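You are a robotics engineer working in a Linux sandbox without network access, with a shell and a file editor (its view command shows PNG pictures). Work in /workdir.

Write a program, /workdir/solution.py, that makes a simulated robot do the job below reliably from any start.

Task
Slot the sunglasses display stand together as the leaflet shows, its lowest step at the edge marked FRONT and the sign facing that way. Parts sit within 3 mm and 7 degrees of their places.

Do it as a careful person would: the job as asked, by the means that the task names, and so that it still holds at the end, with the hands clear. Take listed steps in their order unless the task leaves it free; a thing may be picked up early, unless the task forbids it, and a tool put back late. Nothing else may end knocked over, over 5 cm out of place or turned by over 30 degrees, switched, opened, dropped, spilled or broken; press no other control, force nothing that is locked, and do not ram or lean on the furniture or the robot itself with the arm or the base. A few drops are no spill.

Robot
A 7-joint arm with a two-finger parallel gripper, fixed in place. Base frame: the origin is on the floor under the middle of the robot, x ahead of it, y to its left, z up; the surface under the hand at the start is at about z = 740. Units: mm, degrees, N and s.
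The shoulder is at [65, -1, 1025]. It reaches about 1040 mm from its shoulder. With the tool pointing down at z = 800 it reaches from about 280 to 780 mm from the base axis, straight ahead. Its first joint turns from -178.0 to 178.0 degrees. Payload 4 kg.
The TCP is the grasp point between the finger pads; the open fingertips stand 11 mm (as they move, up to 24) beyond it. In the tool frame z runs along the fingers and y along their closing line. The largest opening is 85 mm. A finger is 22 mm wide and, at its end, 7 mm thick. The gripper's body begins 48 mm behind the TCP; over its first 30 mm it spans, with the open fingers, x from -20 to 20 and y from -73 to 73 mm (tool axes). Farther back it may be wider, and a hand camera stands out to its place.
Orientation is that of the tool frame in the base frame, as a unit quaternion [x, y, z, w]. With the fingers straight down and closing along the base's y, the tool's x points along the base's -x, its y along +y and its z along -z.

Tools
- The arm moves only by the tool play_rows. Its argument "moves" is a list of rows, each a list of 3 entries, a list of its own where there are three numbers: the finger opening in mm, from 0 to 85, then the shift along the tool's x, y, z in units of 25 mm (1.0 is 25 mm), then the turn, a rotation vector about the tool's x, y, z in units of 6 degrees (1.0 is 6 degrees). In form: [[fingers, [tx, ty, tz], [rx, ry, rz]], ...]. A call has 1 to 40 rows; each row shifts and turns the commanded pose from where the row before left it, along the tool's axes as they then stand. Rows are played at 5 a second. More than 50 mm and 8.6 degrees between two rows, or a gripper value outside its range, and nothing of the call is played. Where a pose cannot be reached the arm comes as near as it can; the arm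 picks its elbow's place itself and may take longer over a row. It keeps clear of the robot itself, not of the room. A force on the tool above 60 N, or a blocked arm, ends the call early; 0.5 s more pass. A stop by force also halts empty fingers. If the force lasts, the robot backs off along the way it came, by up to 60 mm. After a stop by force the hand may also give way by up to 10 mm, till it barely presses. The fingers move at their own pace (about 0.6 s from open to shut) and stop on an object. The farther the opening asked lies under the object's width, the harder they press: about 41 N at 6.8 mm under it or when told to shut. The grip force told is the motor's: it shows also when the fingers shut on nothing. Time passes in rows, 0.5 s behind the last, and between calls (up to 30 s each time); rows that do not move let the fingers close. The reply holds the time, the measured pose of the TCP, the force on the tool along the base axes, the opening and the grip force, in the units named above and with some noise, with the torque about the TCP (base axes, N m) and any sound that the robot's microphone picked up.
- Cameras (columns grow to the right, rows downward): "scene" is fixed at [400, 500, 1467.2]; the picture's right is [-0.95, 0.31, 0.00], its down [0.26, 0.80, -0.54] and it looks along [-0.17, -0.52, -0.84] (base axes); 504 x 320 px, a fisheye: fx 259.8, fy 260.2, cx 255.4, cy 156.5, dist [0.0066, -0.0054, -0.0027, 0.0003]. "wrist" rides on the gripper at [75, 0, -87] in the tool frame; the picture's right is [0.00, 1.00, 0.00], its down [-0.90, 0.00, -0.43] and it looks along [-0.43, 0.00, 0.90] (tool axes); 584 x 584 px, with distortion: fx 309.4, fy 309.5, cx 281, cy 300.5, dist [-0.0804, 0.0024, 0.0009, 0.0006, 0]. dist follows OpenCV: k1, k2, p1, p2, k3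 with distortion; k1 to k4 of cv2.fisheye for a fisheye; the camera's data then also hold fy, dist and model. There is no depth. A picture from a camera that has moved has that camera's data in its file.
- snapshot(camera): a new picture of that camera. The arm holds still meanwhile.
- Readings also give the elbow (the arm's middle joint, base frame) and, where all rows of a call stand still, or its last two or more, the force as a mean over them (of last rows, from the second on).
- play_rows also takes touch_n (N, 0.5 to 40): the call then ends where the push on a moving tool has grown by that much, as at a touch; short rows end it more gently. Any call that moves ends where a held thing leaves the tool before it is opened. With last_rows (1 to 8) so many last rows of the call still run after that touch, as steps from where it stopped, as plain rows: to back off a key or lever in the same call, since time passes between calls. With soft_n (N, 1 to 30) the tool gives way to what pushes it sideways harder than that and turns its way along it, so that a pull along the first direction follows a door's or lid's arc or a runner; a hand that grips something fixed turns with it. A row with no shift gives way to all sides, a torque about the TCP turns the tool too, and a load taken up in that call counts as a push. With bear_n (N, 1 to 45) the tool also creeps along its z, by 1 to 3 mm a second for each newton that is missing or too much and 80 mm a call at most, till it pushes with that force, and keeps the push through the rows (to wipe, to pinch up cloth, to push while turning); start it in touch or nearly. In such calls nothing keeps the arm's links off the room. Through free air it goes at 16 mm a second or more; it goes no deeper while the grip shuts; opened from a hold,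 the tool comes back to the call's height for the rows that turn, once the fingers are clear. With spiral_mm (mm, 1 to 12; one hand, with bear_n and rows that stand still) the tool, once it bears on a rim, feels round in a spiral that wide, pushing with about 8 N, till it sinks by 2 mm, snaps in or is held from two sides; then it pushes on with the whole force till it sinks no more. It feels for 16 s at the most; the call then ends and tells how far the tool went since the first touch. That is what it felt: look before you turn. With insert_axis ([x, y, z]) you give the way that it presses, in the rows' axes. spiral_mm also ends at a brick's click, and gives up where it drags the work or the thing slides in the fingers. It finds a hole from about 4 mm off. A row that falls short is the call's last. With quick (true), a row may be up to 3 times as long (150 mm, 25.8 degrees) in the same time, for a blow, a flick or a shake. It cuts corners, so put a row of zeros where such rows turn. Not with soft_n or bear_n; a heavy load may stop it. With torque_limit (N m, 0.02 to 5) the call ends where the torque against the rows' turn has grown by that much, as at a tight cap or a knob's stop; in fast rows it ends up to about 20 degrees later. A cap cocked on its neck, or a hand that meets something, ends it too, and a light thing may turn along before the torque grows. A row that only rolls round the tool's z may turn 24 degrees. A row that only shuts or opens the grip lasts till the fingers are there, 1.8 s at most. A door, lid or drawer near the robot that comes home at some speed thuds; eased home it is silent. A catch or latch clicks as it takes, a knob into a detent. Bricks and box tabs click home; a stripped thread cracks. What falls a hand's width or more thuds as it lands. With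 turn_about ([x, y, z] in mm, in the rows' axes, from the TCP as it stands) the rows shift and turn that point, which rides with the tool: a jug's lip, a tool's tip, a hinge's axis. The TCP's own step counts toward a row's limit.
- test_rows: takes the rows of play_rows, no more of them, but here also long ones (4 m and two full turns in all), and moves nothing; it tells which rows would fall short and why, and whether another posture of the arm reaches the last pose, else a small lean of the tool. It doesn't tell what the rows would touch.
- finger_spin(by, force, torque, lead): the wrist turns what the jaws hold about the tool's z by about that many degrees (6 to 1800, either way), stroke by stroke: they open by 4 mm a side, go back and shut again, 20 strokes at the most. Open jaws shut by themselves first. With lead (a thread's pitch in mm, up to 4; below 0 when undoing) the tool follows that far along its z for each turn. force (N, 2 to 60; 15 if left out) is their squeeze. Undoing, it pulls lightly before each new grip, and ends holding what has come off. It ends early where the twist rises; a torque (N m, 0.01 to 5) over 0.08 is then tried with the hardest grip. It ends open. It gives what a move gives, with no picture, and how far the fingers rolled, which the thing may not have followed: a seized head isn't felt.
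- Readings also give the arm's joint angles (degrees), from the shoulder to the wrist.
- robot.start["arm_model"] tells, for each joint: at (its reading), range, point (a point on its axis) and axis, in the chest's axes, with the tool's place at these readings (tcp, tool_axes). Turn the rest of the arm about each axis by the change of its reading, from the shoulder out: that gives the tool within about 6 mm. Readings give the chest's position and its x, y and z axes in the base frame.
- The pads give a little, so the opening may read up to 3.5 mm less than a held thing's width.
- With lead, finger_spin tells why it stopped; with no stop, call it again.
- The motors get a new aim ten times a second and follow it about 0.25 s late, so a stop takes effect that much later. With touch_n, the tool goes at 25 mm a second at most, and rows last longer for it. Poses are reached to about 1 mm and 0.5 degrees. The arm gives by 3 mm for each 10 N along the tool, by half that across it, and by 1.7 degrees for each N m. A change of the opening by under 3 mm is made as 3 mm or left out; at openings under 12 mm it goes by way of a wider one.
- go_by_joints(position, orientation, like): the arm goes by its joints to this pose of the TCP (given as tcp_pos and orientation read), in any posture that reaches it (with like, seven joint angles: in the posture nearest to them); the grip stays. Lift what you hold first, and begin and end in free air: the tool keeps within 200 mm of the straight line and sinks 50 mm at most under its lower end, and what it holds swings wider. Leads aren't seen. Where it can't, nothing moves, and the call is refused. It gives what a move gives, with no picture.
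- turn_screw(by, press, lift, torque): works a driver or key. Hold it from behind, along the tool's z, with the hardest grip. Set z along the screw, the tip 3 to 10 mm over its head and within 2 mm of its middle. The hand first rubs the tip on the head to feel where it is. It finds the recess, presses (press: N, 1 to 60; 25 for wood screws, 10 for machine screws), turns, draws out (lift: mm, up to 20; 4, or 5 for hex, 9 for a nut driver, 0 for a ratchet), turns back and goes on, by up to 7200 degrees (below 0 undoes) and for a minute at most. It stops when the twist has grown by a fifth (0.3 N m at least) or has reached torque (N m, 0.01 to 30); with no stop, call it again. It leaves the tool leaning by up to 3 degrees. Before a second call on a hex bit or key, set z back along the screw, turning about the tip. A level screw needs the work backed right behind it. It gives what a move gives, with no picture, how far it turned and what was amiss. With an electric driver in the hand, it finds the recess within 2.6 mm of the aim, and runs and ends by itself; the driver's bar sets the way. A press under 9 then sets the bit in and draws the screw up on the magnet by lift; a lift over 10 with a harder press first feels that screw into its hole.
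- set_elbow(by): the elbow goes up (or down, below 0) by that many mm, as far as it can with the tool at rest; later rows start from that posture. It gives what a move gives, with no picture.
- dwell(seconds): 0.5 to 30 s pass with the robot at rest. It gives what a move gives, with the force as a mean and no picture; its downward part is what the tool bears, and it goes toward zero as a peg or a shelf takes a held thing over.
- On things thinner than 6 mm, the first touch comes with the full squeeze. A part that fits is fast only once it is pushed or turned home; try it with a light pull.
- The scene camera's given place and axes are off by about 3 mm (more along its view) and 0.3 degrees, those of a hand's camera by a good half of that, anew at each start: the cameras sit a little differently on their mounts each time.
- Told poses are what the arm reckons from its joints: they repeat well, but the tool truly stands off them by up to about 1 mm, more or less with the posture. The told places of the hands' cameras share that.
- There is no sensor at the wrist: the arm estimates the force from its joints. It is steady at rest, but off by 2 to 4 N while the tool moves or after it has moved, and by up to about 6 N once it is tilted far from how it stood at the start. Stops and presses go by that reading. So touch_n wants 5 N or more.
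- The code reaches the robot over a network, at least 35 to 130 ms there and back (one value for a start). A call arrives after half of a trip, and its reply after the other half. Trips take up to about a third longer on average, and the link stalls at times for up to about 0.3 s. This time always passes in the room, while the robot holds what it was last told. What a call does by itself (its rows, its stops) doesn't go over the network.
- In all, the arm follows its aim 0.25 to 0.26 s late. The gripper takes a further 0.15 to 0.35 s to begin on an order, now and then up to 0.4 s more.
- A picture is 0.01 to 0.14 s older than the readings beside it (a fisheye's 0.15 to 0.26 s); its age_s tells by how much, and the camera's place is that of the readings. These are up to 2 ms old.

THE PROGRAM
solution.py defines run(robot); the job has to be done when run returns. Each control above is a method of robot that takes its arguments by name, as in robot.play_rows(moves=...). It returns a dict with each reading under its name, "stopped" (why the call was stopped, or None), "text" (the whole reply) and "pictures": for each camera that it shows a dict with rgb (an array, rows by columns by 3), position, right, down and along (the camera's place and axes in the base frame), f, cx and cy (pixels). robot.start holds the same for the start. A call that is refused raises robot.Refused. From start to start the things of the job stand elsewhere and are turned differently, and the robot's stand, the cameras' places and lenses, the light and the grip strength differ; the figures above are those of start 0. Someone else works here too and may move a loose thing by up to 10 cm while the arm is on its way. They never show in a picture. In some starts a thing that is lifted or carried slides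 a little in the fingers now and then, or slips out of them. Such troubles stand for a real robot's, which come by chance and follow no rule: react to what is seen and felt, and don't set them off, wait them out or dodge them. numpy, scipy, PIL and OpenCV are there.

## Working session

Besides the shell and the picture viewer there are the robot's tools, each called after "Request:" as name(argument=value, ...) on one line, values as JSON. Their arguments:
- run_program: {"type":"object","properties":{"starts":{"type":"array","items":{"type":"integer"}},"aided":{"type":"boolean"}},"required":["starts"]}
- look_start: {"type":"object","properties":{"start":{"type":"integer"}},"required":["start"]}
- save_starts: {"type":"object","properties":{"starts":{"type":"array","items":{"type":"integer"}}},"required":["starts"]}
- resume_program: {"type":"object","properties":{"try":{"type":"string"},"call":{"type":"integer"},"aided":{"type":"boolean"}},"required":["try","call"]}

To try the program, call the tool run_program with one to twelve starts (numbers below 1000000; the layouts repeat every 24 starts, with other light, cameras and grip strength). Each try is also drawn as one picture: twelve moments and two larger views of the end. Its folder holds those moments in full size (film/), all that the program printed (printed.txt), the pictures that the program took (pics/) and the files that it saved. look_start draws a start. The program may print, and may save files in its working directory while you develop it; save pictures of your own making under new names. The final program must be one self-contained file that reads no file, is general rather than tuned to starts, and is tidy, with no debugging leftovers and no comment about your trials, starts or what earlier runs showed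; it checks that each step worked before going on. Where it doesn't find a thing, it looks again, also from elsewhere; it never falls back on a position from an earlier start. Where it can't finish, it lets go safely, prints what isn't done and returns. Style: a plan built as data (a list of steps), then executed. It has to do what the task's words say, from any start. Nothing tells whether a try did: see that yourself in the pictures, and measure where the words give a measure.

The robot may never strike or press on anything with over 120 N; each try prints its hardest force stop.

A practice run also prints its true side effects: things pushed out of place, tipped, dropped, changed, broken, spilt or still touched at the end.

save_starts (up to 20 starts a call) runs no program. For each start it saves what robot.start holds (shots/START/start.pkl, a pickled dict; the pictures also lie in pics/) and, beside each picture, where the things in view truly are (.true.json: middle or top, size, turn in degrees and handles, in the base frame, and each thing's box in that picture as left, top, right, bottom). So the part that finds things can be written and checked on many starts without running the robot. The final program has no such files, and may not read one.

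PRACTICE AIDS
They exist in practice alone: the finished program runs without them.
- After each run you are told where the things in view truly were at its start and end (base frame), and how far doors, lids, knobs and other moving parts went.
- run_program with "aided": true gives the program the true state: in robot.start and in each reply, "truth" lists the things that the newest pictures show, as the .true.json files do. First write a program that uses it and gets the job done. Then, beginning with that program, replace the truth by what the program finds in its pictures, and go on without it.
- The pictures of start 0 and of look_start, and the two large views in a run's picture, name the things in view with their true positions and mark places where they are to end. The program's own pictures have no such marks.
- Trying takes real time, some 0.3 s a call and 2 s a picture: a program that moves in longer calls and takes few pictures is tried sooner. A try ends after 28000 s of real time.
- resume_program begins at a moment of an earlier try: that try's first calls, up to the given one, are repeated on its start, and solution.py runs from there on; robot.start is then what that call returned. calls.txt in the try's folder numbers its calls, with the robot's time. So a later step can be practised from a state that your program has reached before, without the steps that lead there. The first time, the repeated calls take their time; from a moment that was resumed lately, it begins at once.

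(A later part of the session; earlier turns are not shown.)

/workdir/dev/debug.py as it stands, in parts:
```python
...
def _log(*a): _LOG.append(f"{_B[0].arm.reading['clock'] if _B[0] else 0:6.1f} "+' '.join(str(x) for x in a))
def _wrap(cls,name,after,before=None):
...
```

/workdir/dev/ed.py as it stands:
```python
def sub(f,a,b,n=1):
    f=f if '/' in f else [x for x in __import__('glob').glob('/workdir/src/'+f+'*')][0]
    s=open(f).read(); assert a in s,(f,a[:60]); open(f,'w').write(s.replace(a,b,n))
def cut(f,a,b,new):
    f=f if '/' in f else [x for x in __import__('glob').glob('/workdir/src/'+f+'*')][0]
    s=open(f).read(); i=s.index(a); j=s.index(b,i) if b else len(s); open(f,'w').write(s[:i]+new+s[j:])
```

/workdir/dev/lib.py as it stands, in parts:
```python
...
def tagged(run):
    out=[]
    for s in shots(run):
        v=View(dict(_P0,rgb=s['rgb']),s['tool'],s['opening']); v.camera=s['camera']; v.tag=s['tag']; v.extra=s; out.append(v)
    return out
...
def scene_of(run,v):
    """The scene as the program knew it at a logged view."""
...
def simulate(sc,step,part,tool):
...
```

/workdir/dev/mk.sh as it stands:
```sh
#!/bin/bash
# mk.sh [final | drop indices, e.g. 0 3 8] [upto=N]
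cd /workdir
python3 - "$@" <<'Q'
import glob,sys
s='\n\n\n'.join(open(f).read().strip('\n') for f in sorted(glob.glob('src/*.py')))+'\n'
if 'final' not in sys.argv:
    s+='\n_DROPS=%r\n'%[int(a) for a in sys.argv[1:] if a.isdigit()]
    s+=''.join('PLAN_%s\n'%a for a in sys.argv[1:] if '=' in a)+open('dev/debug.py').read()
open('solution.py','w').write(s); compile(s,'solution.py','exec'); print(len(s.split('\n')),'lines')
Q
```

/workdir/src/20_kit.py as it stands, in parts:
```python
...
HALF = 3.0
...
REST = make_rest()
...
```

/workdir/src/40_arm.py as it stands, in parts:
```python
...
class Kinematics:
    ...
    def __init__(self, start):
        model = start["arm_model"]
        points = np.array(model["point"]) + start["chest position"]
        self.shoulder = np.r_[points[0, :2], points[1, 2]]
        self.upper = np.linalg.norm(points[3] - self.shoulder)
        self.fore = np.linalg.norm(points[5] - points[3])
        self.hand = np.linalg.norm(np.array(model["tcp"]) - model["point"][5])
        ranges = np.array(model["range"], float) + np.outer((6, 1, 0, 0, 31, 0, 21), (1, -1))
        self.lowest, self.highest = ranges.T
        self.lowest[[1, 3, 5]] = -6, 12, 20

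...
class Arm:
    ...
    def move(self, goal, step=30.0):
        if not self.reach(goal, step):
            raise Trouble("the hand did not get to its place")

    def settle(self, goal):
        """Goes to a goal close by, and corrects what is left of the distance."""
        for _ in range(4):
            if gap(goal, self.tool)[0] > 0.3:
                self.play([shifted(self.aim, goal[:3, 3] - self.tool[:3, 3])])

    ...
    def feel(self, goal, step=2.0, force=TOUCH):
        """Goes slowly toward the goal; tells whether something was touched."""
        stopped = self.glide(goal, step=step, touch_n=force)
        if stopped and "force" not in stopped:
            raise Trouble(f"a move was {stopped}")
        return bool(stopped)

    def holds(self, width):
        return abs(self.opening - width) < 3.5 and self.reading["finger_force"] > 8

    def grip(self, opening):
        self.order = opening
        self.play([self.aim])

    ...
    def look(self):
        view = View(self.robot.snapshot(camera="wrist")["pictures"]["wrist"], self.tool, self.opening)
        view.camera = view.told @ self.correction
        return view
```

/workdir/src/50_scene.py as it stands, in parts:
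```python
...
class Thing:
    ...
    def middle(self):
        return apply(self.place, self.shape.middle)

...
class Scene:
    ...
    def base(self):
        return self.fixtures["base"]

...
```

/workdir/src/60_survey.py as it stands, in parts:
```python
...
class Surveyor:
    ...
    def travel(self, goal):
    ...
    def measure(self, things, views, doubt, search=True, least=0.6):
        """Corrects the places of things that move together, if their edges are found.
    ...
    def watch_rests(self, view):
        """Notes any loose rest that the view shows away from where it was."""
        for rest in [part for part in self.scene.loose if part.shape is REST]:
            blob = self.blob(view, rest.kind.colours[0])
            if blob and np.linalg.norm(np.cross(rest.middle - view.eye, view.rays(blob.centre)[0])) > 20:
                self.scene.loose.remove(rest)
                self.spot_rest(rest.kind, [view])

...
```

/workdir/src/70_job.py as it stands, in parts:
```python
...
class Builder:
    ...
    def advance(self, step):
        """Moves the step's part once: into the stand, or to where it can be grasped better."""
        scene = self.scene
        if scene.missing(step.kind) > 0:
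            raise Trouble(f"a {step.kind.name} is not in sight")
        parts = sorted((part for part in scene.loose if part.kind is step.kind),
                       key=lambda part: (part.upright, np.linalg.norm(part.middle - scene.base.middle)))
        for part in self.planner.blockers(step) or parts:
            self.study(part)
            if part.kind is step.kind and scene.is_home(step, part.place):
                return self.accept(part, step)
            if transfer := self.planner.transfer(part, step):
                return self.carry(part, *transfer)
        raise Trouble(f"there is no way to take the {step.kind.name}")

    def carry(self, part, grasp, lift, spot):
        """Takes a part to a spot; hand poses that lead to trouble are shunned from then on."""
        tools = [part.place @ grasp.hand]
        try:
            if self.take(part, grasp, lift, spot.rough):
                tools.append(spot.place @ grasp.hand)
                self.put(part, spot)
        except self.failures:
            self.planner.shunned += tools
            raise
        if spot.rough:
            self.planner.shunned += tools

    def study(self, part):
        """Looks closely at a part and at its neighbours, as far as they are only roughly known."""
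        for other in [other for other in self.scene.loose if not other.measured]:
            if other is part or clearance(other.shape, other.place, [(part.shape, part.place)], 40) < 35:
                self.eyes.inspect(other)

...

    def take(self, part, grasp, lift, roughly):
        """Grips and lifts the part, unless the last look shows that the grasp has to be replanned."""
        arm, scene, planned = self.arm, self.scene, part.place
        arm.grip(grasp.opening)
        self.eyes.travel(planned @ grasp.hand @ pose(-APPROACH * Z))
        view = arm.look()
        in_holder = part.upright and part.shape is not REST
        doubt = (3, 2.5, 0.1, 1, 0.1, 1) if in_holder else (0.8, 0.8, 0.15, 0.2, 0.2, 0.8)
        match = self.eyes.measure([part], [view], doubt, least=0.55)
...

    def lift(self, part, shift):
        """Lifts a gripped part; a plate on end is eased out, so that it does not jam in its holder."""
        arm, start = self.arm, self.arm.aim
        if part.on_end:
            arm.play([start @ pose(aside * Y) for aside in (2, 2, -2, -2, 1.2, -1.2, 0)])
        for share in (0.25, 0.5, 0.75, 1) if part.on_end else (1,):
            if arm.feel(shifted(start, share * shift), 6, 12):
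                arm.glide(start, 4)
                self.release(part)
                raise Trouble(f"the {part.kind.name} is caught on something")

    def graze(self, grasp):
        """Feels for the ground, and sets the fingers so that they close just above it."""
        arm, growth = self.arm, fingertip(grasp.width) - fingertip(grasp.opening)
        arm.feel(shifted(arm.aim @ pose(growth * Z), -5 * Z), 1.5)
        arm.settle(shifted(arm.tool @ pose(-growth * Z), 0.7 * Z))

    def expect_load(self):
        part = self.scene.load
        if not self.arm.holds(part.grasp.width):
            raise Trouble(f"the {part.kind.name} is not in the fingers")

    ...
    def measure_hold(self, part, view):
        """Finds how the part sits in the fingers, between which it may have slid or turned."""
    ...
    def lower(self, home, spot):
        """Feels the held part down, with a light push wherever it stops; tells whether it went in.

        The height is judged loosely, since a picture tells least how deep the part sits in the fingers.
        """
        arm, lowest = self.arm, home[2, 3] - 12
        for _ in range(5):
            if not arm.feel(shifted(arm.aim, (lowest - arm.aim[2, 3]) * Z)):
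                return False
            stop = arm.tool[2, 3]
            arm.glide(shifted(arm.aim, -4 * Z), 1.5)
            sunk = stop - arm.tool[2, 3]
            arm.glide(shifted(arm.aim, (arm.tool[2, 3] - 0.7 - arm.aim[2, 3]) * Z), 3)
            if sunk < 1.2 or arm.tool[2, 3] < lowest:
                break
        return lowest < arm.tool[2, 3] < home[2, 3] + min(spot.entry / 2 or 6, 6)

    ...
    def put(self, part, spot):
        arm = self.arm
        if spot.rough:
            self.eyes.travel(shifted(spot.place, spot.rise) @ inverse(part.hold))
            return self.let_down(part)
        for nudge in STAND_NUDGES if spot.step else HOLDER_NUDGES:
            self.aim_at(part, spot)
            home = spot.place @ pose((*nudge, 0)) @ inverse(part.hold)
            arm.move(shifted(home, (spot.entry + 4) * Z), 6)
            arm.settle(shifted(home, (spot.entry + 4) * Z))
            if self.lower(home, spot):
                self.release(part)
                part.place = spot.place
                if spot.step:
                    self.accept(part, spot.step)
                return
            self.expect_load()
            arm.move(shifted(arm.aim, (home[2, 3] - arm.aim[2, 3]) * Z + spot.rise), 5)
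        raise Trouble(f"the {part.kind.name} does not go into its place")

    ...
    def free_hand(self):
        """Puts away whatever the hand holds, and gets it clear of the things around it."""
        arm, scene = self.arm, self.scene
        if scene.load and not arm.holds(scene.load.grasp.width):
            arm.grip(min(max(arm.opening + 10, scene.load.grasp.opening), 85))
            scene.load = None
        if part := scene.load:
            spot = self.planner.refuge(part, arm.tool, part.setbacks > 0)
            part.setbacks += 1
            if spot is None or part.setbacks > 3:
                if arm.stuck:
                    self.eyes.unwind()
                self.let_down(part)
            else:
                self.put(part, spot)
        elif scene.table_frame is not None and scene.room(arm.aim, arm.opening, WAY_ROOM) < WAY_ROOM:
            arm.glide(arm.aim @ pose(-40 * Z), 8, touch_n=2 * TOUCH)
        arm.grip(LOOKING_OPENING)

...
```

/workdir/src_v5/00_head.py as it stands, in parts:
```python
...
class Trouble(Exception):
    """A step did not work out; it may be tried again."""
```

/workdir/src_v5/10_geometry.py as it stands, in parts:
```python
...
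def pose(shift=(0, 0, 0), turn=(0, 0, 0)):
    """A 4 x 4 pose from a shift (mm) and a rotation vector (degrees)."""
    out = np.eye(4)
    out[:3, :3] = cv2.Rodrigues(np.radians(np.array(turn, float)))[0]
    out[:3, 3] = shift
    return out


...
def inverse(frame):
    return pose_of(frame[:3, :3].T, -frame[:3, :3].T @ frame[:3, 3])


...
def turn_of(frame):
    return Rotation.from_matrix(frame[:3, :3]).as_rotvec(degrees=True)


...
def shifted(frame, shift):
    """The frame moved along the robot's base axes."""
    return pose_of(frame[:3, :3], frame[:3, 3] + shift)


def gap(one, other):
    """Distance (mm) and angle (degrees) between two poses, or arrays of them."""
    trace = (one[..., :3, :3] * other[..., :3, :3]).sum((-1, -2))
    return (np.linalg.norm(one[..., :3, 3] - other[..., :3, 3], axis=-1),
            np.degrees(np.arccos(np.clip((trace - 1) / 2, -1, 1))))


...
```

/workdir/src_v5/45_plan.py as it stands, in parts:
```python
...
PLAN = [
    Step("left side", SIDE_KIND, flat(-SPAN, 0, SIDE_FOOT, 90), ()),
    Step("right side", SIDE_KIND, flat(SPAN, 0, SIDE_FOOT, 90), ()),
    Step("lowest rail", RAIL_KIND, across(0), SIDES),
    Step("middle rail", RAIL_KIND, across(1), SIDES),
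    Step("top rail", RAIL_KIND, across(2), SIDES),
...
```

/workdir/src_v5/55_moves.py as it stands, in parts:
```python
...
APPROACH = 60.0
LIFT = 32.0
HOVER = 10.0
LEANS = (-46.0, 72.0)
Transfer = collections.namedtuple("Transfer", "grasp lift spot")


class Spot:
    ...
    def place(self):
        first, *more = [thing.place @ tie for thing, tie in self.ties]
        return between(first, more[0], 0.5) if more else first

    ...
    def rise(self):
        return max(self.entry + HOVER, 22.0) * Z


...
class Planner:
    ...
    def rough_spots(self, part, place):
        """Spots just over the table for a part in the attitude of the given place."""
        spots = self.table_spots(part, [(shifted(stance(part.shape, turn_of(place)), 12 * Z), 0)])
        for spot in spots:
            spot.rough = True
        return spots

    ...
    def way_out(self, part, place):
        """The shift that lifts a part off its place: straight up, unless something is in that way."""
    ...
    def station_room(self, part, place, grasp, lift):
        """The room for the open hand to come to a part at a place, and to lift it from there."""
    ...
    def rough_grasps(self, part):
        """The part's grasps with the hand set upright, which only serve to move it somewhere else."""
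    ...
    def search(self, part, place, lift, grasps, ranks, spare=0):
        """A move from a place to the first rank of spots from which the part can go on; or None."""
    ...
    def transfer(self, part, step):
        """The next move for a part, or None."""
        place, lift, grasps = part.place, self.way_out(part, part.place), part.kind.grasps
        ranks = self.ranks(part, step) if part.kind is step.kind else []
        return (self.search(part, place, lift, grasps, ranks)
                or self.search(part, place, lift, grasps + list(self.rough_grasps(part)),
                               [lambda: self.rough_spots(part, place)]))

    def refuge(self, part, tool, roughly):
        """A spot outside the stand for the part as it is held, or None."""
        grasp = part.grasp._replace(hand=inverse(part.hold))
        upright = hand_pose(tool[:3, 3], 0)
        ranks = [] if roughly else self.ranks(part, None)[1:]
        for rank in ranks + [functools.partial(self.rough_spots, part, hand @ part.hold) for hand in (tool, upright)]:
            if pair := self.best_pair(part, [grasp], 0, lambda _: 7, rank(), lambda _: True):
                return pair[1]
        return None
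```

```bash
cd /workdir; cat dev/debug.py dev/lib.py dev/ed.py dev/sum.py dev/lg.sh dev/plantest.py; ls; ls runs 2>/dev/null | tail -20
```

```text
# ================= development wrapper (not part of the final program)
import pickle, sys, time, traceback
np.set_printoptions(precision=2,suppress=True,linewidth=200)
_LOG=[]; _SHOTS=[]; _B=[None]
_NAMES={id(v):k for k,v in list(globals().items()) if isinstance(v,Shape)}
def _who(d=2,n=3):
    out=[]; f=sys._getframe(d)
    while f and len(out)<n:
        if not f.f_code.co_name.startswith(('_','<')): out.append(f.f_code.co_name)
        f=f.f_back
    return '<'.join(out)
def _log(*a): _LOG.append(f"{_B[0].arm.reading['clock'] if _B[0] else 0:6.1f} "+' '.join(str(x) for x in a))
def _wrap(cls,name,after,before=None):
    old=getattr(cls,name)
    def _new(self,*a,**k):
        if before: before(self,*a,**k)
        t=time.process_time(); r=old(self,*a,**k); t=time.process_time()-t
        after(self,r,*a,**k)
        if t>3: _log('  slow',name,round(t,1))
        return r
    setattr(cls,name,_new)
def _a_look(self,v):
    sc=_B[0].scene; v.index=len(_SHOTS)
    th=[(_NAMES[id(t.shape)],t.place,t.kind.name if t.kind else '',t in sc.loose) for t in [*sc.fixtures.values(),*sc.loose,*sc.built.values()]]
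    _SHOTS.append(dict(tag=_who(),rgb=v.rgb.astype('u1'),camera=v.camera,tool=v.tool,opening=v.opening,things=th,load=(_NAMES[id(sc.load.shape)],sc.load.hold) if sc.load else None,truth=_T[0],extent=sc.table_extent))
    _log(f'look#{v.index}',_who())
_T=[None]
_wrap(Arm,'look',_a_look)
def _a_play(self,r,poses,**o):
    rd=self.reading
    if r or o or _who(2,4).count('lower') or rd.get('sound') or 'sound' in rd['text']:
        _log('  play',_who(2,3),len(poses),(r or '')[:70],'z %.1f'%self.tool[2,3],'aim %.1f'%poses[-1][2,3],'F',rd['force'],'w',self.opening,rd['finger_force'],[l for l in rd['text'].split('\n') if 'sound' in l or 'heard' in l])
_wrap(Arm,'play',_a_play)
_wrap(Arm,'grip',lambda s,r,o:_log('  grip',o,'->',s.opening,s.reading['finger_force']))
def _a_move(s,r,*a,**k):
    if abs(s.reading['joint angles'][2])>45: _log('  q3',s.reading['joint angles'],_who())
_wrap(Arm,'move',_a_move)
_wrap(Arm,'reach',lambda s,r,g,*a:r or _log('  NOT REACHED',_who(),np.round(gap(s.tool,g),1),s.tool[:3,3],g[:3,3],s.joints,s.model.joints(g),s.reading['text'].split('\n')[-1][:150]))
_wrap(Arm,'swing',lambda s,r,g,*a:_log('  swing' if r else '  NO SWING',_who(2,1),np.round(gap(s.tool,g),1),s.joints.round(),'' if r else s.model.joints(g).round()))
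_wrap(Arm,'follow',lambda s,r,p:_log('  went',len(p),s.tool[:3,3].round(),'q',np.round(s.reading['joint angles']),'w',s.opening))
_wrap(Surveyor,'measure',lambda s,m,things,views,*a,**k:_who(2,1) not in ('settle_rest','plate_places') and _log('  fit',_who(2,1),_NAMES[id(things[0].shape)],len(things),m.values,round(m.points),round(m.share,2),round(m.worst,2),'ok' if m.good else 'BAD'))
_wrap(Surveyor,'calibrate',lambda s,r:_log('  calib',s.arm.correction[:3,3],turn_of(s.arm.correction),s.scene.base.place[:3,3],round(yaw_of(s.scene.base.place[:,0]),1)))
_wrap(Surveyor,'survey',lambda s,r:_log('  survey',[(n,t.place[:2,3].round().tolist(),round(yaw_of(t.place[:,0]))) for n,t in s.scene.fixtures.items()][2:],[(t.kind.name,t.middle.round().tolist()) for t in s.scene.loose],s.scene.table_extent.round().ravel()))
_wrap(Surveyor,'settle_rest',lambda s,r,rest,v,b:_log('  settle',rest.kind.name,r,rest.middle.round(1),'up',rest.place[2,:3]))
_wrap(Surveyor,'settle_plate',lambda s,r,rest,b,m:_log('  settle',rest.kind.name,r,rest.middle.round(1),'up',rest.place[2,:3]))
_wrap(Surveyor,'plate_places',lambda s,r,p,v,g:_log('  plate_places',p.kind.name,len(v),[round(float(x),2) for x,_ in r[:3]],*((apply(r[0][1],p.shape.middle).round(1),r[0][1][2,:3]) if r else ())))
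_wrap(Surveyor,'shows_home',lambda s,r,p,v:r or _log('  NOT shown home',p.step.name,len(v)))
_wrap(Surveyor,'unwind',lambda s,r:_log('UNWOUND',np.round(s.arm.reading['joint angles'])),lambda s:_log('unwinding',np.round(s.arm.reading['joint angles'])))
_wrap(Builder,'graze',lambda s,r,g:_log('  grazed z %.1f'%s.arm.tool[2,3],s.arm.reading['force']))
_wrap(Scene,'path',lambda *a,**k:None)
def _a_tr(s,r,part,step):
    if not r: return _log('no transfer',step.name)
    g,lift,spot=r
    _log('transfer',step.name,'lean',np.round(leans_of(part.place@g.hand)),'>',np.round(leans_of(spot.place@g.hand)),'w',g.width,g.opening,'tcp in part',g.hand[:3,3].round(),'lift',lift.round(),'to','ROUGH' if spot.rough else 'stand' if spot.step else 'holder' if spot.entry else 'table',spot.place[:3,3].round(),'up',spot.place[2,:3].round(1))
_wrap(Planner,'transfer',_a_tr)
_wrap(Builder,'take',lambda s,r,*a:_log('  took',r))
_H=[None]
def _a_hold(s,r,part,v):
    e=part.hold@inverse(_H[0]); c=pose(10*Z); e=inverse(c)@e@c; _log('  hold',e[:3,3],turn_of(e))
_wrap(Builder,'measure_hold',_a_hold,lambda s,part,v:_H.__setitem__(0,part.hold))
_fit=fit
def fit(*a,**k):
    r=_fit(*a,**k)
    if 'measure_hold' in _who(1,2): _log('  fit hold',r[1].values,round(r[1].points),round(r[1].share,2),round(r[1].worst,2))
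    return r
_wrap(Builder,'lower',lambda s,r,home,spot:_log('  lower',r,'above home %.1f'%(s.arm.tool[2,3]-home[2,3])))
_wrap(Builder,'accept',lambda s,r,part,step:_log('DONE',step.name))
_wrap(Builder,'__init__',lambda s,r,robot:_B.__setitem__(0,s))
if 'PLAN_upto' in globals():
    _co=Builder.carry_out; Builder.carry_out=lambda s,plan:_co(s,plan[:PLAN_upto])
_follow=Arm.follow
def _dropping(self,path):
    b=_B[0]; k=len(b.scene.built)
    if b.scene.load and k in _DROPS and gap(self.aim,path[-1])[0]>40:
        _DROPS.remove(k); r=np.random.default_rng(int(abs(self.tool[0,3]*1000))%100000+k)
        pts=[self.aim]+path; L=np.cumsum([0]+[gap(a,c)[0] for a,c in zip(pts,pts[1:])]); u=r.uniform(0.05,0.95)*L[-1]; i=np.searchsorted(L,u)
        at=between(pts[i-1],pts[i],(u-L[i-1])/(L[i]-L[i-1])); tilt=r.normal(0,1,3)*(4,4,0)
        at=shifted(at,6*Z)@pose(turn=tilt); _follow(self,path[:i-1]+[at]); self.order=min(b.scene.load.grasp.width+14,85)
        d=unit(pts[i][:3,3]-pts[i-1][:3,3]+1e-3)*(1,1,0)
        self.play([shifted(at,d*s) for s in (0,0,6,14,20)])
        self.grip(0); _log('DROPPED at',self.tool[:3,3].round(),'%.2f'%(u/L[-1])); raise Trouble('dropped for practice')
    return _follow(self,path)
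Arm.follow=_dropping
_ti=Trouble.__init__
def _tinit(self,*a): _ti(self,*a); _log('TROUBLE',_who(2,4),*a)
Trouble.__init__=_tinit
_run=run
def run(robot):
    snap=robot.snapshot
    def _snap(**k):
        r=snap(**k); _T[0]=r.get('truth'); return r
    robot.snapshot=_snap
    try: _run(robot)
    except BaseException: _log('CRASH',traceback.format_exc()); raise
    finally:
        _log('END',len(_B[0].scene.built))
        open('log.txt','w').write('\n'.join(_LOG)+'\n'); pickle.dump(_SHOTS,open('shots.pkl','wb'))
import glob,pickle,json,sys,time
exec('\n\n'.join(open(f).read() for f in sorted(glob.glob('/workdir/src/*.py'))))
def shots(run): return pickle.load(open(f'/workdir/runs/{run}/shots.pkl','rb'))
def draw(view,items,scale=3,crop=None,gamma=0.75):
    im=(255*(view.rgb[...,::-1]/255.)**gamma).astype('u1')
    im=cv2.resize(im,None,fx=scale,fy=scale,interpolation=cv2.INTER_CUBIC)
    allp=[]
    for it in items:
        shape,place=it[:2]; others=it[2] if len(it)>2 else []
        P=apply(place,shape.points); seen=view.unhidden(P,[(shape,place,-.15)]+others)
        for u in view.project(P[seen]):
            allp.append(u); cv2.circle(im,tuple(np.rint(((u+.5)*scale-.5)*16).astype(int)),16,(255,0,255),-1,cv2.LINE_AA,4)
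    if crop=='auto' and allp:
        a=np.array(allp); crop=(*np.maximum(a.min(0)-15,0),*(a.max(0)+15))
    if crop is not None and crop!='auto':
        c=(np.array(crop)*scale).astype(int); im=im[c[1]:c[3],c[0]:c[2]]
    return im
def tile(ims,cols,path='/workdir/dev/a.png'):
    H=max(i.shape[0] for i in ims);W=max(i.shape[1] for i in ims)
    ims=[np.pad(i,((0,H-i.shape[0]),(0,W-i.shape[1]),(0,0))) for i in ims]
    while len(ims)%cols: ims.append(ims[0]*0)
    cv2.imwrite(path,np.vstack([np.hstack(ims[k:k+cols]) for k in range(0,len(ims),cols)]))
np.set_printoptions(precision=2,suppress=True,linewidth=170)
def views(run,idx=None):
    out=[]
    for s in shots(run):
        if 'wrist' in s['pictures']:
            v=View(s['pictures']['wrist']); v.tool=v.told@inverse(MOUNT); v.opening=s.get('grip',85.2); out.append(v)
    return out if idx is None else [out[i] for i in idx]
def handof(v,m=3): return (hand_shape(round(v.opening)),v.camera@inverse(MOUNT),m)
def fitpart(shape,place,vs,doubt,others=[],search=True):
    c=pose(shape.middle)
    f=lambda x: place@c@pose(x[:3],x[3:6])@inverse(c)
    m=align([(v,shape,[handof(v)]+others) for v in vs],lambda x:[inverse(v.camera)@f(x) for v in vs],doubt,search)
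    return f(m.values),m
def calib(vs,place):
    f=lambda x: place@pose(x[:3],(0,0,x[3]))
    def model(x): return [inverse(v.told@pose(x[4:7],x[7:10])@pose(x[10+6*i:13+6*i],x[13+6*i:16+6*i]))@f(x) for i,v in enumerate(vs)]
    m=align([(v,BASE,[handof(v)]) for v in vs],lambda x:model(np.r_[x,np.zeros(6*len(vs))]),[3,3,1,1,2,2,2,.2,.2,.2])
    x0=np.r_[m.values,np.zeros(6*len(vs))]
    m=align([(v,BASE,[handof(v)]) for v in vs],lambda x:model(x0+x),[3,3,1,1,2,2,2,.2,.2,.2]+[.2,.2,.2,.02,.02,.02]*len(vs),False)
    x=x0+m.values
    return f(x),x,m
def calibrated(run,idx,B):
    vs=views(run); P,x,m=calib([vs[i] for i in idx],B)
    for v in vs: v.camera=v.told@pose(x[4:7],x[7:10])
    return vs,P
def edge_report(shape,items,normal=Y,minn=6):
    acc={}
    for v,place,others in items:
        t=Trace(v,shape,place,[handof(v)]+others,5)
        if not len(t.points): continue
        miss,w=t.nearest(np.zeros(len(t.points)))
        idx=[np.flatnonzero((shape.points==p).all(1))[0] for p in t.points]
        for i,k in enumerate(idx):
            p,tg=shape.points[k],shape.tangents[k]
            n=np.cross(normal,tg)
            if np.linalg.norm(n)<.9 or abs(miss[i])>3 or w[i]<.4: continue
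            if np.abs(n).max()<.999: continue
            ax=np.abs(n).argmax(); n=np.eye(3)[ax]
            g=(v.project(apply(place,p+.1*n))-t.pixels[i])@t.normals[i]/.1
            if abs(g)>.6: acc.setdefault(('xyz'[ax],round(p[ax],1)),[]).append(miss[i]/g)
    print('; '.join(f'{k[0]}={k[1]}: {k[1]+np.median(d):.2f} ({len(d)},{np.std(d):.1f})' for k,d in sorted(acc.items()) if len(d)>=minn))
_P0=pickle.load(open('/workdir/shots/0/start.pkl','rb'))['pictures']['wrist']
def tagged(run):
    out=[]
    for s in shots(run):
        v=View(dict(_P0,rgb=s['rgb']),s['tool'],s['opening']); v.camera=s['camera']; v.tag=s['tag']; v.extra=s; out.append(v)
    return out
def startof(s): return pickle.load(open(f'/workdir/shots/{s}/start.pkl','rb'))
def truthof(s):
    T={}
    for f in glob.glob(f'/workdir/shots/{s}/pics/*.true.json'):
        for t in json.load(open(f))['things']: T[(t['name'],tuple(t['centre']))]=t
    return list(T.values())
def startview(s):
    st=startof(s); return View(st['pictures']['wrist'],pose_of(Rotation.from_quat(st['orientation']).as_matrix(),st['tcp_pos']),85.)
def truth_scene(s,upto=0):
    st=startof(s); sc=Scene(Kinematics(st)); T=truthof(s)
    b=[t for t in T if t['name']=='display base']
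    if not b: return None
    B=flat(*b[0]['centre'][:2],740,b[0]['yaw']); sc.fixtures['base']=Thing(BASE,B)
    sc.table_frame=B; sc.table_extent=np.array([[-590,-226],[595,500]]); sc.fixtures['wall']=Thing(WALL,B@pose((595,0,0)))
    P=B@flat(290,-20,0); Q=B@flat(-350,-20,0); L=B@flat(0,205,0)
    for t in T:
        F=flat(*t['centre'][:2],740,t['yaw'])
        if t['name'].startswith('right'): P=F
        if t['name'].startswith('left'): Q=F
        if 'leaflet' in t['name']: L=F@pose((0,-96,0))
    sc.fixtures.update({'rail board':Thing(RAIL_BOARD,P),'side board':Thing(SIDE_BOARD,Q),'leaflet':Thing(LEAFLET,L)})
    sc.loose=[Thing(SIDE,Q@flat(0,h.y,12),SIDE_KIND) for h in SIDE_HOLDERS]+[Thing(RAIL,P@flat(0,h.y,12),RAIL_KIND) for h in RAIL_HOLDERS]+[Thing(SIGN,Q@flat(0,-80,12),SIGN_KIND)]
    for k in REST_KINDS:
        t=[t for t in T if t['name']==k.name][0]; z=t['centre'][2]
        i=0 if t['tilt']<20 else 3 if t['tilt']>100 else 2 if z==751 else 1
        sc.loose.append(Thing(REST,flat(*t['centre'][:2],752 if z>765 else 740,t['yaw']+(90 if i==1 else 0))@REST_STANCES[i],k))
    return sc
def show(run,idx,cols=3,size=500,overlay=True,crop=None):
    vs=tagged(run); ims=[]
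    for i in idx:
        v=vs[i]; e=v.extra; items=[(globals()[n],p) for n,p,k,l in e['things'] if len(globals()[n].points)]
        if e['load']: items.append((globals()[e['load'][0]],v.tool@e['load'][1]))
        im=draw(v,items if overlay else [],2,crop); im=cv2.resize(im,(size,size*im.shape[0]//im.shape[1]),interpolation=cv2.INTER_AREA)
        cv2.putText(im,f'{i} {v.tag[:28]}',(5,15),0,.5,(0,0,255)); ims.append(im)
    tile(ims,cols)
def scene_of(run,v):
    """The scene as the program knew it at a logged view."""
    s=int(run.split('start')[-1]); sc=Scene(Kinematics(startof(s%24))); K={k.name:k for k in PLATE_KINDS+REST_KINDS}
    N={'BASE':'base','RAIL_BOARD':'rail board','SIDE_BOARD':'side board','LEAFLET':'leaflet','WALL':'wall','TABLE':'table','COLUMN':'column'}
    for n,p,k,l in v.extra['things']:
        t=Thing(globals()[n],p,K.get(k))
        if not k: sc.fixtures[N[n]]=t
        elif l: sc.loose.append(t)
        else: t.step=PLAN[len(sc.built)]; sc.built[t.step.name]=t
    sc.table_frame=sc.base.place; sc.table_extent=v.extra.get('extent',np.array([[-590,-226],[595,500]]))
    return sc
def eyes_of(run,v):
    e=Surveyor(None,scene_of(run,v)); e.palette=Palette(tagged(run)[0]); return e
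def simulate(sc,step,part,tool):
    pl=Planner(sc); line=''; t0=time.time(); ok=False
    for k in range(5):
        f=pl.transfer(part,step)
        if not f: line+=' FAIL'; break
        g,lift,spot=f; target=spot.place
        try:
            p1=sc.path(tool,part.place@g.hand@pose(-APPROACH*Z),g.opening)
            sc.loose.remove(part); sc.load=part; part.hold=inverse(g.hand)
            p2=sc.path(shifted(part.place@g.hand,lift),shifted(target@g.hand,spot.rise),g.width)
        except Trouble: pass
        if not(p1 and p2): line+=' NOPATH'; p1=p2=[]
        a,b=leans_of(part.place@g.hand)[0],leans_of(target@g.hand)[0]
        line+=' '+('' if spot.step else 'R' if spot.rough else 'H' if spot.entry else 'U' if target[2,2]>.9 else 'L')+f'{a:.0f}'+(f'>{b:.0f}' if abs(a-b)>3 else '')+(f'w{g.width}' if g.width not in (6,20,24) else '')+('~' if np.linalg.norm(lift)>33 else '')+(f'({len(p1)}{len(p2)})' if max(len(p1),len(p2))>3 else '')
        sc.load=None; tool=target@g.hand@pose(-APPROACH*Z); part.place=target
        if part not in sc.loose: sc.loose.append(part)
        if spot.step: ok=True; break
        if spot.rough: part.place=flat(*part.middle[:2],740,yaw_of(target[:,0]))@stance(part.shape,90*X)
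        elif target[2,2]>.9 and part.shape is REST: part.place=flat(*target[:2,3],740,yaw_of(target[:,0]))
    sc.loose.remove(part); part.place=pl.stand_spots(step)[0].place; part.step=step; sc.built[step.name]=part
    return line+(f'[{time.time()-t0:.0f}s]' if time.time()-t0>6 else ''),tool
def sub(f,a,b,n=1):
    f=f if '/' in f else [x for x in __import__('glob').glob('/workdir/src/'+f+'*')][0]
    s=open(f).read(); assert a in s,(f,a[:60]); open(f,'w').write(s.replace(a,b,n))
def cut(f,a,b,new):
    f=f if '/' in f else [x for x in __import__('glob').glob('/workdir/src/'+f+'*')][0]
    s=open(f).read(); i=s.index(a); j=s.index(b,i) if b else len(s); open(f,'w').write(s[:i]+new+s[j:])
import sys,glob,re,pickle
for d in sorted(glob.glob('/workdir/runs/'+sys.argv[1]+'*')):
    try: L=open(d+'/log.txt').read().split('\n')
    except Exception: print(d,'no log'); continue
    low=[l.split()[-1] for l in L if ' lower ' in l and 'above' in l]
    print(d.split('/')[-1],' '.join(L[-2].split()),'looks',sum('look#' in l for l in L),'takes',sum(' took ' in l for l in L),'lower',' '.join(low))
    prev=None;n=0
    for l in L:
        if any(k in l for k in ('TROUBLE','CRASH','DROPPED','took False','Error')+tuple(sys.argv[2:])) and 'for practice' not in l:
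            t=re.sub(r'\s+',' ',l).replace('<carry_out','').replace('<run','').replace('; the commanded pose is now the measured one','')
            if t.split()[1:]!=prev and n<(40 if sys.argv[2:] else 12): print('   ',t[:170]); n+=1
            prev=t.split()[1:]
lg () 
{ 
    awk -v a=$2 -v b=$3 '$1>=a && $1<=b' ../runs/$1/log.txt | grep -v "fit rated" | sed 's/  */ /g' | cut -c1-${4:-170}
}
from lib import *
from multiprocessing import Pool
def one(s):
    sc=truth_scene(s)
    if not sc: return f'{s} -'
    line=f'{s}:'; tool=hand_pose(sc.base.place[:3,3]+(0,0,250),sc.model.bearing(sc.base.place[:3,3]))
    for step in PLAN:
        l,tool=simulate(sc,step,min([p for p in sc.loose if p.kind is step.kind],key=lambda p:np.linalg.norm(p.middle-sc.base.middle)),tool); line+=l+' |'
    return line
for l in Pool(2).map(one,[int(a) for a in sys.argv[1:]] or range(24)): print(l)
dev
pics
runs
shots
solution.py
src
src_v1
src_v2
src_v3
src_v4
src_v5
start0
026_start102
026_start11
026_start111
026_start117
026_start138
026_start17
026_start4
027_start11
028_start138
029_start11
030_start138
031_start11
032_start109
032_start125
032_start128
032_start16
032_start17
032_start19
032_start20
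032_start23
```

```bash
cd /workdir/dev; grep -n "w 5\.[0-9] 0\.\|w 6\.[0-9] 0\." ../runs/032_*/log.txt | sed 's/  */ /g' | cut -c1-260; python3 sum.py 032_start1 | cut -c1-200
```

```text
../runs/032_start109/log.txt:526: 668.1 play glide<feel<lift 6 z 846.0 aim 845.7 F [0.4, 0.5, -2.5] w 5.9 0.1 []
032_start109 1100.6 END 9 looks 90 takes 14 lower 0.8 1.3 -0.1 2.4 0.8 -0.5 2.5 2.4 0.0 0.5 10.2 -0.0
     83.5 TROUBLE travel<aim_at<put<carry there is no clear way for the hand
     98.2 TROUBLE travel<aim_at<put<free_hand there is no clear way for the hand
     668.1 TROUBLE expect_load<take<carry<advance the sign is not in the fingers
     767.7 TROUBLE measure_spot<aim_at<put<carry the stand is not where it was
     784.9 TROUBLE move<put<free_hand the hand did not get to its place
     875.4 TROUBLE feel<lift<take<carry a move was stopped in row 6: the held thing left the tool
     942.3 TROUBLE reach<follow<travel<aim_at a move was stopped in row 4: the held thing left the tool
032_start125 2231.1 END 6 looks 266 takes 12 lower 2.1 2.5 -1.9 0.4 -0.1 -0.8 0.5 0.5 2.2 12.5 8.1
     292.7 TROUBLE inspect<study<advance the yellow nose rest is not where it was
     892.6 TROUBLE reach<follow<travel<aim_at a move was stopped in row 7: the held thing left the tool
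     966.8 TROUBLE advance there is no way to take the rail
    1480.3 TROUBLE inspect<study<advance the yellow nose rest is not where it was
    2220.3 TROUBLE move<put<carry<advance the hand did not get to its place
    2229.0 TROUBLE reach<follow<travel<put a move was stopped in row 5: the held thing left the tool
032_start128 886.9 END 9 looks 73 takes 12 lower 2.4 11.0 2.4 -0.0 6.4 0.8 0.0 -0.3 1.2 1.3 2.2 -0.2 -0.4
     592.9 TROUBLE reach<follow<travel<aim_at a move was stopped in row 6: the held thing left the tool
     653.5 TROUBLE expect_load<take<carry<advance the sign is not in the fingers
032_start16 793.1 END 9 looks 65 takes 12 lower 1.7 1.9 0.2 -0.8 -0.1 0.1 0.5 0.5 0.1 0.2 -0.9
     479.5 TROUBLE move<put<carry<advance the hand did not get to its place
032_start17 928.0 END 9 looks 77 takes 13 lower 1.1 12.0 1.0 0.2 0.3 0.9 2.2 -0.6 -0.0 0.1 1.1 0.2 -0.7
     333.3 took False
     333.3 TROUBLE advance there is no way to take the red nose rest
     718.0 TROUBLE expect_load<take<carry<advance the blue nose rest is not in the fingers
032_start19 654.8 END 9 looks 58 takes 11 lower 1.3 1.7 -0.1 0.5 0.3 2.8 1.0 -0.2 2.7 0.8 1.1
```

```bash
cd /workdir/dev; . lg.sh; lg 032_start109 655 680 200; echo; lg 032_start109 70 125 220; echo; lg 032_start17 60 130 170 | grep -v "swing\|went"
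```

```text
 661.3 went 1 [ 10. 683. 873.] q [ 90. 63. -18. 36. 17. 83. -140.] w 18.5
 661.3 look#55 take<carry<advance
 661.3 fit take SIGN 1 [-1.78 -0.18 0.01 0.15 0.02 -0.14] 128 0.95 0.96 ok
 665.0 play glide<feel<take 11 z 813.7 aim 813.7 F [-0.5, -0.9, 1.9] w 18.5 0.0 []
 666.2 grip 0 -> 5.9 30.5
 668.1 play glide<feel<lift 6 z 846.0 aim 845.7 F [0.4, 0.5, -2.5] w 5.9 0.1 []
 668.1 TROUBLE expect_load<take<carry<advance the sign is not in the fingers
 669.5 grip 18 -> 17.9 0.1
 670.6 grip 30 -> 30.0 0.0
 676.0 went 1 [ -2. 636. 1068.] q [ 97. 43. -16. 43. 27. 89. -70.] w 30.0
 676.0 look#56 look_at<survey<carry_out

 77.7 NOT REACHED follow<travel<aim_at [2.9 0.2] [333.1 579.9 933.5] [332.63 579.56 930.66] [ 41.7 50. -25.9 60. -5.4 66.9 78.9] [ 53.09 47.24 0. 61.26 -26.66 69.63 90.75] chest axes: [[1.0, 0.0, 0.0001], [0.0, 1.0, 0.00
 78.8 went 2 [333. 580. 934.] q [ 44. 49. -20. 61. -10. 67. 82.] w 25.2
 78.8 unwinding [ 44. 49. -20. 61. -10. 67. 82.]
 80.3 swing unwind [0.3 0.3] [ 52. 45. -2. 53. -24. 78. 86.] 
 80.3 UNWOUND [ 52. 45. -2. 53. -24. 78. 86.]
 82.3 NOT REACHED follow<travel<aim_at [2.7 0.3] [332.2 579.9 933.3] [332.63 579.56 930.66] [ 51.3 47.4 -3.7 60.7 -23.9 69.4 88.9] [ 53.09 47.24 0. 61.26 -26.66 69.63 90.75] chest axes: [[1.0, 0.0, 0.0001], [0.0, 1.0, 0.
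 82.3 went 1 [332. 580. 933.] q [ 51. 47. -4. 61. -24. 69. 89.] w 25.2
 82.3 unwinding [ 51. 47. -4. 61. -24. 69. 89.]
 83.5 swing unwind [0.2 0.2] [ 51. 45. -4. 54. -23. 77. 85.] 
 83.5 UNWOUND [ 51. 45. -4. 54. -23. 77. 85.]
 83.5 TROUBLE travel<aim_at<put<carry there is no clear way for the hand
 93.7 NOT REACHED follow<travel<aim_at [3.2 0.2] [113.4 707.3 949.1] [113.06 706.53 946.05] [ 95.7 46.4 6.2 59.5 14.9 56.2 -49. ] [ 93.13 46.62 -0. 59.57 20.67 56.89 -52.38] chest axes: [[1.0, 0.0, 0.0], [0.0, 1.0, 0.000
 93.7 went 2 [113. 707. 949.] q [ 96. 46. 6. 60. 15. 56. -49.] w 24.9
 93.7 unwinding [ 96. 46. 6. 60. 15. 56. -49.]
 95.0 swing unwind [0.7 0.2] [ 93. 45. -0. 52. 19. 66. -48.] 
 95.0 UNWOUND [ 93. 45. -0. 52. 19. 66. -48.]
 96.9 NOT REACHED follow<travel<aim_at [3. 0.2] [114. 707.4 948.8] [113.06 706.53 946.05] [ 93.2 46.6 0.6 59.1 20. 57.1 -51.8] [ 93.13 46.62 -0. 59.57 20.67 56.89 -52.38] chest axes: [[1.0, 0.0, 0.0], [0.0, 1.0, 0.0002],
 96.9 went 1 [114. 707. 949.] q [ 93. 47. 1. 59. 20. 57. -52.] w 24.9
 96.9 unwinding [ 93. 47. 1. 59. 20. 57. -52.]
 98.2 swing unwind [0.4 0.2] [ 93. 45. -0. 52. 19. 66. -48.] 
 98.2 UNWOUND [ 93. 45. -0. 52. 19. 66. -48.]
 98.2 TROUBLE travel<aim_at<put<free_hand there is no clear way for the hand
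 102.5 went 2 [142. 448. 936.] q [ 96. 26. 0. 100. 30. 58. -108.] w 24.9
 104.6 play glide<feel<let_down 50 stopped in row 8: the force on the tool changed by as much as was aske z 914.8 aim 740.0 F [1.0, -1.4, 1.6] w 24.9 32.0 []
 106.7 grip 40 -> 40.0 0.1
 111.0 grip 30 -> 30.0 0.1
 116.4 went 1 [ 70. 622. 1076.] q [ 82. 36. -19. 54. 15. 79. -18.] w 30.0
 116.4 look#8 look_at<survey<carry_out
 119.2 went 1 [ 307. 436. 1078.] q [ 51. 18. -14. 80. 6. 71. -8.] w 30.0
 119.2 look#9 look_at<survey<carry_out
 121.9 went 1 [ 464. 218. 1079.] q [29. 12. -0. 87. 1. 69. -7.] w 30.0
 121.9 look#10 look_at<survey<carry_out
 121.9 fit find_base BASE 1 [-0.2 0.03 0. 0. 0. 0.02] 809 0.86 0.84 ok
 121.9 fit find_fixtures LEAFLET 1 [-2.83 0.34 0. 0. 0. 0.4 ] 158 0.83 0.46 ok
 121.9 fit find_fixtures SIDE_BOARD 1 [-0.92 1.74 0. 0. 0. -1.08] 591 0.7 0.66 ok
 121.9 fit find_fixtures RAIL_BOARD 1 [-1.15 -1.04 0. 0. 0. -0.41] 827 0.67 0.56 ok
 121.9 fit spot_in_holder SIGN 1 [-0.78 -0.07 0. -0.24 0. -0.03] 218 0.89 0.66 ok
 121.9 fit spot_in_holder SIDE 1 [-0.01 -3.25 0. 0.8 0. 0.15] 376 0.36 0.15 BAD
 121.9 fit spot_in_holder SIDE 1 [0.59 1. 0. 1.04 0. 0.11] 426 0.32 0.25 BAD
 121.9 fit spot_in_holder SIDE 1 [-0.14 0.08 0. -0.23 0. -0.22] 457 0.87 0.77 ok
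 121.9 fit spot_in_holder SIDE 1 [-0.44 -0.11 0. 0.22 0. -0.34] 458 0.31 0.14 BAD
 121.9 fit spot_in_holder RAIL 1 [ 0.18 -0.1 0. -0.13 0. -0.01] 361 0.86 0.47 ok
 121.9 fit spot_in_holder RAIL 1 [ 0.16 -0. 0. -0.82 0. -0.04] 327 0.79 0.51 ok
 121.9 fit spot_in_holder RAIL 1 [ 0.02 0.04 0. 0.11 0. -0.04] 331 0.84 0.48 ok
 121.9 plate_places side 3 [1.68, 1.61, 1.07] [212.3 516.9 765. ] [ 0. -0.97 0.25]
 121.9 slow plate_places 6.2

 80.1 look#8 aim_at<put<carry
 80.1 fit hold [ 0.32 0.69 0.03 0.43 0.42 -0.21] 371 0.78 0.54
 80.1 fit hold [ 1.43 0.77 -1.32 0.59 0.16 -0.03] 370 0.84 0.73
 80.1 fit hold [ 1.79 0.69 -0.5 0.42 -0.14 -0. ] 370 0.88 0.77
 80.1 hold [ 1.79 0.69 -0.5 ] [ 0.42 -0.14 -0. ]
 80.1 fit measure_spot BASE 1 [ 1.24 1.42 0. 0. 0. -0.04] 207 1.0 0.99 ok
 87.7 play glide<feel<lower 15 stopped in row 6: the force on the tool changed by as much as was aske z 918.0 aim 896.0 F [-2.3, 0.5, -0.4] w 24.8 33.5 []
 88.8 play glide<lower<put 3 z 913.0 aim 914.0 F [-2.3, 1.2, 0.2] w 24.8 33.5 []
 89.6 play glide<lower<put 1 z 911.8 aim 912.3 F [-1.2, 1.4, 0.6] w 24.8 33.7 []
 91.1 play glide<feel<lower 9 stopped in row 5: the force on the tool changed by as much as was aske z 909.1 aim 896.0 F [-1.4, 1.1, 1.7] w 24.8 33.7 []
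 92.3 play glide<lower<put 3 z 909.2 aim 905.0 F [-2.7, 1.3, 7.7] w 24.8 34.4 []
 93.2 play glide<lower<put 2 z 909.1 aim 908.5 F [-1.7, 1.5, 3.4] w 24.8 33.5 []
 93.2 lower True above home 1.1
 94.4 grip 40 -> 40.0 0.1
 97.7 look#9 accept<put<carry
 97.7 fit shows_home BASE 2 [-0.19 -0.91 0. 0. 0. 0.34] 551 0.85 0.8 ok
 97.7 fit shows_home SIDE 1 [ 0.32 -0.13 0.58 -0.34 -0.53 -0.38] 350 0.94 0.93 ok
 97.7 DONE left side
 97.7 transfer right side lean [24. 0.] > [25. 0.] w 24 40 tcp in part [ 66. -1. 162.] lift [ 0. 0. 32.] to stand [529. 34. 747.] up [0. 0. 1.]
 98.8 grip 40 -> 40.0 0.1
 103.1 look#10 take<carry<advance
 103.1 fit take SIDE 1 [-0.84 0.54 0.01 0.58 0.01 1.22] 292 0.88 0.52 ok
 106.8 play glide<feel<take 11 z 913.7 aim 913.8 F [0.6, 1.8, 2.4] w 40.0 0.0 []
 107.9 grip 0 -> 24.8 33.5
 109.7 play glide<feel<lift 6 z 945.6 aim 945.8 F [-0.2, 1.1, -2.0] w 24.8 34.0 []
 109.7 took True
 125.1 look#11 aim_at<put<carry
 125.1 fit hold [-0.14 0.47 -0.13 0.16 -0.52 -0.22] 249 0.68 0.32
 125.1 fit hold [-0.89 0.78 -2.15 -0.16 0.04 -0.04] 249 0.9 0.61
 125.1 fit hold [-0.75 0.81 -2.32 -0.17 0.02 -0.06] 250 0.89 0.67
 125.1 hold [-0.89 0.78 -2.15] [-0.16 0.04 -0.04]
 125.1 fit measure_spot BASE 2 [ 0.16 -0.34 0. 0. 0. -0.24] 511 0.91 0.9 ok
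```

```bash
cd /workdir; rm -rf src_v6; cp -r src src_v6; cd dev; cat > e.py <<'Q'
from ed import *
sub('40','self.lowest[[1, 3, 5]] = -6, 12, 20','self.lowest[[1, 3, 5]] = -6, 8, 20')
sub('40','''    def holds(self, width):
        return abs(self.opening - width) < 3.5 and self.reading["finger_force"] > 8
''','''    def holds(self, width):
        """Whether the fingers are shut on something of this width."""
        if self.order == 0 and self.reading["finger_force"] < 8:
            self.grip(0)
        return self.order == 0 and abs(self.opening - width) < 3.5
''')
sub('55','HOVER = 10.0','HOVER = 20.0')
sub('55','''Transfer = collections.namedtuple("Transfer", "grasp lift spot")
''','''# A plate has play in its holder, so the fingers may tip it about its foot to reach it.
TIPS = [pose(5 * Z, way * angle * X) @ pose(-5 * Z) for angle in (3, 6, 9) for way in (-1, 1)]
Transfer = collections.namedtuple("Transfer", "grasp lift spot tip", defaults=[pose()])
''')
sub('55','''        return max(self.entry + HOVER, 22.0) * Z''','''        return (self.entry + HOVER) * Z''')
cut('55','''        place, lift, grasps = part.place, self.way_out''','''    def refuge(''','''        place, lift, grasps = part.place, self.way_out(part, part.place), part.kind.grasps
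        ranks = self.ranks(part, step) if part.kind is step.kind else []
        if transfer := self.search(part, place, lift, grasps, ranks):
            return transfer
        faces = [grasp for grasp in grasps if grasp.width == 2 * HALF]
        for tip in TIPS if part.upright and faces else ():
            if transfer := self.search(part, place @ tip, LIFT * (place @ tip)[:3, 2], faces, ranks):
                return transfer._replace(tip=tip)
        return self.search(part, place, lift, grasps + list(self.rough_grasps(part)),
                           [lambda: self.rough_spots(part, place)])

''')
sub('70','return self.carry(part, *transfer)','return self.carry(part, transfer)')
cut('70','''    def carry(self''','''    def study(''','''    def carry(self, part, transfer):
        """Takes a part to a spot; hand poses that lead to trouble are shunned from then on."""
        hand, spot = transfer.grasp.hand, transfer.spot
        tools = [part.place @ hand]
        try:
            if self.reach_for(part, transfer):
                self.take(part, transfer)
                tools.append(spot.place @ hand)
                self.put(part, spot)
        except self.failures:
            self.planner.shunned += tools
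            raise
        if spot.rough:
            self.planner.shunned += tools

''')
cut('70','''    def take(self''','''    def lift(self''','''    def reach_for(self, part, transfer):
        """Brings the open hand near the part; tells whether a last look bears the grasp out."""
        (grasp, lift, _, tip), planned = transfer, part.place
        self.arm.grip(grasp.opening)
        self.eyes.travel(planned @ tip @ grasp.hand @ pose(-APPROACH * Z))
        view = self.arm.look()
        in_holder = part.upright and part.shape is not REST
        doubt = (3, 2.5, 0.1, 1, 0.1, 1) if in_holder else (0.8, 0.8, 0.15, 0.2, 0.2, 0.8)
        match = self.eyes.measure([part], [view], doubt, least=0.55)
        part.measured = match.good and match.score > 0.8
        self.eyes.watch_rests(view)
        return (part in self.scene.loose and part.measured and gap(planned, part.place)[0] < 8
                and self.planner.station_room(part, part.place @ tip, grasp, lift) > 0.5)

    def take(self, part, transfer):
        """Grips the part and lifts it."""
        (grasp, lift, spot, tip), arm, scene = transfer, self.arm, self.scene
        tool = part.place @ tip @ grasp.hand
        arm.move(tool @ pose(-46 * Z))
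        arm.feel(tool, 4.5)
        if gap(arm.tool, tool)[0] > 2.5:
            raise Trouble(f"the fingers met something on the way to the {part.kind.name}")
        if grasp.grazes:
            self.graze(grasp)
        arm.grip(0)
        scene.loose.remove(part)
        part.grasp, part.hold, scene.load = grasp, inverse(arm.tool) @ part.place @ tip, part
        if spot.rough:
            part.grasp = grasp._replace(width=max(round(arm.opening), 2 * HALF))
        else:
            part.hold[1, 3] -= (part.hold @ grasp.hand)[1, 3]
        self.expect_load()
        self.lift(part, lift)
        self.expect_load()

''')
sub('70','''home[2, 3] + min(spot.entry / 2 or 6, 6)''','''home[2, 3] + max(0.4 * spot.entry, 6)''')
sub('70','''            arm.move(shifted(home, (spot.entry + 4) * Z), 6)
            arm.settle(shifted(home, (spot.entry + 4) * Z))
''','''            above = shifted(home, (spot.entry + 5) * Z)
            arm.move(shifted(home, spot.rise), 6)
            if not arm.feel(above, 4):
                arm.settle(above)
''')
sub('70','''        if part := scene.load:
            spot =''','''        if part := scene.load:
            with contextlib.suppress(Trouble):
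                self.measure_hold(part, arm.look())
            spot =''')
sub('/workdir/dev/debug.py','g,lift,spot=r\n',"g,lift,spot,tip=r\n    if gap(tip,pose())[1]>1: _log('TIP',turn_of(tip))\n")
sub('/workdir/dev/debug.py',"_wrap(Builder,'take',lambda s,r,*a:_log('  took',r))","_wrap(Builder,'reach_for',lambda s,r,*a:_log('  took',r))")
sub('/workdir/dev/lib.py','g,lift,spot=f; target=spot.place',"g,lift,spot,tip=f; target=spot.place; part.place=part.place@tip; line+=' T%.0f'%turn_of(tip)[0] if gap(tip,pose())[1]>1 else ''")
Q
python3 e.py; cat > t.py <<'Q'
from lib import *
vs=tagged('032_start20'); v=vs[-1]; sc=scene_of('032_start20',v)
print(list(sc.built),[(p.kind.name,p.middle.round()) for p in sc.loose])
tool=v.tool
for step in PLAN[len(sc.built):]:
    l,tool=simulate(sc,step,min([p for p in sc.loose if p.kind is step.kind],key=lambda p:np.linalg.norm(p.middle-sc.base.middle)),tool); print(step.name,l)
Q
python3 t.py; time python3 plantest.py
```

```text
['left side', 'right side', 'lowest rail', 'middle rail'] [('sign', array([149., 613., 785.])), ('rail', array([788., 195., 767.])), ('red nose rest', array([624., 118., 772.])), ('yellow nose rest', array([625., 203., 772.])), ('blue nose rest', array([663.,  42., 772.]))]
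top rail  T6 6
red nose rest  0
yellow nose rest  0
blue nose rest  0
sign  6
0: 20 | 20 | 6 | 6 | 6 | -12 | L6 U-39>56 0 | 12 | 0 |
1: 25 | 25 | 6 | 0 | 6 | 0 | 0 | 0 | 6 |
2: 25 | 25 | 6 | 6 | 6 | -12 | -12 | 12 | 6 |
3: 25 | 25 | 6 | 6 | 0 | 0 | L1 U-34>61 0 | 0 | 12 |
4: 10 | 25 | 12 | 6 | 6 | L-10w40~ U-30>46 12 | -12 | -12 | 0 |
5: 20 | 20 | 0 | 6 | 6 | U-44>51 0 | L10w22 U30>-46w22 0 | 0 | 6 |
6: 25 | 25 | 6 | 6 | 0 | U-39>56 0 | -12 | L-15w40(24) U-35>41w22 0 | 6 |
7: 10 | 20 | 12 | 6 | 6 | L10w40 U-10>66w22 12 | U-35>48w22 12 | L-10w22 U-10>66w22 5 | 0 |
8: 20 | 20 | 0 | 0 | 18 | L-9>10 U-45>38 12 | 0 | 0 | 6 |
9 -
10: 25 | 25 | 6 | 0 | 6 | 0 | 0 | 0 | 6 |
11: 20 | 25 | 6 | 6 | 6 | -12 | L-10w40 U30>-46w22 -12 | 0 | 6 |
12: 20 | 20 | 6 | 6 | 0 | U-34>61 0 | L-1 U-44>51 0 | L-15 U-45>31 12 | 6 |
13 -
14: 20 | 25 | 6 | 0 | 0 | 0 | L9>-10 U-40>36 12 | L-9 U-29>66 12 | 0 |
15: 20 | 25 | 6 | 6 | 6 | 12 | L0w40~ U-45>45w22 0 | 12 | 6 |
16: 20 | 25 | 6 | 6 | 6 | L24>5 U30>-46 12[6s] | 12 | U-25>51w22 0 | 6 |
17 -
18 -
19: 5 | 25 | 6 | 6 | 6 | 0 | L-4 U-34>61 0 | 0 | 6 |
20 -
21: 5 | 25 | 6 | 6 | 6 | 0 | L-11 U-44>51 0 | 12 | 6 |
22: 20 | 20 | 12 | 0 | 12 | -12 | 12 | 0 | 0 |
23: 20 | 25 | 6 | 0 | 0 | U30>-46w22 0 | 0 | U-45>45w22 0 | 0 |
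real	1m26.313s
user	2m36.343s
sys	0m0.503s
```

```bash
cd /workdir; dev/mk.sh
```

```text
2456 lines
```

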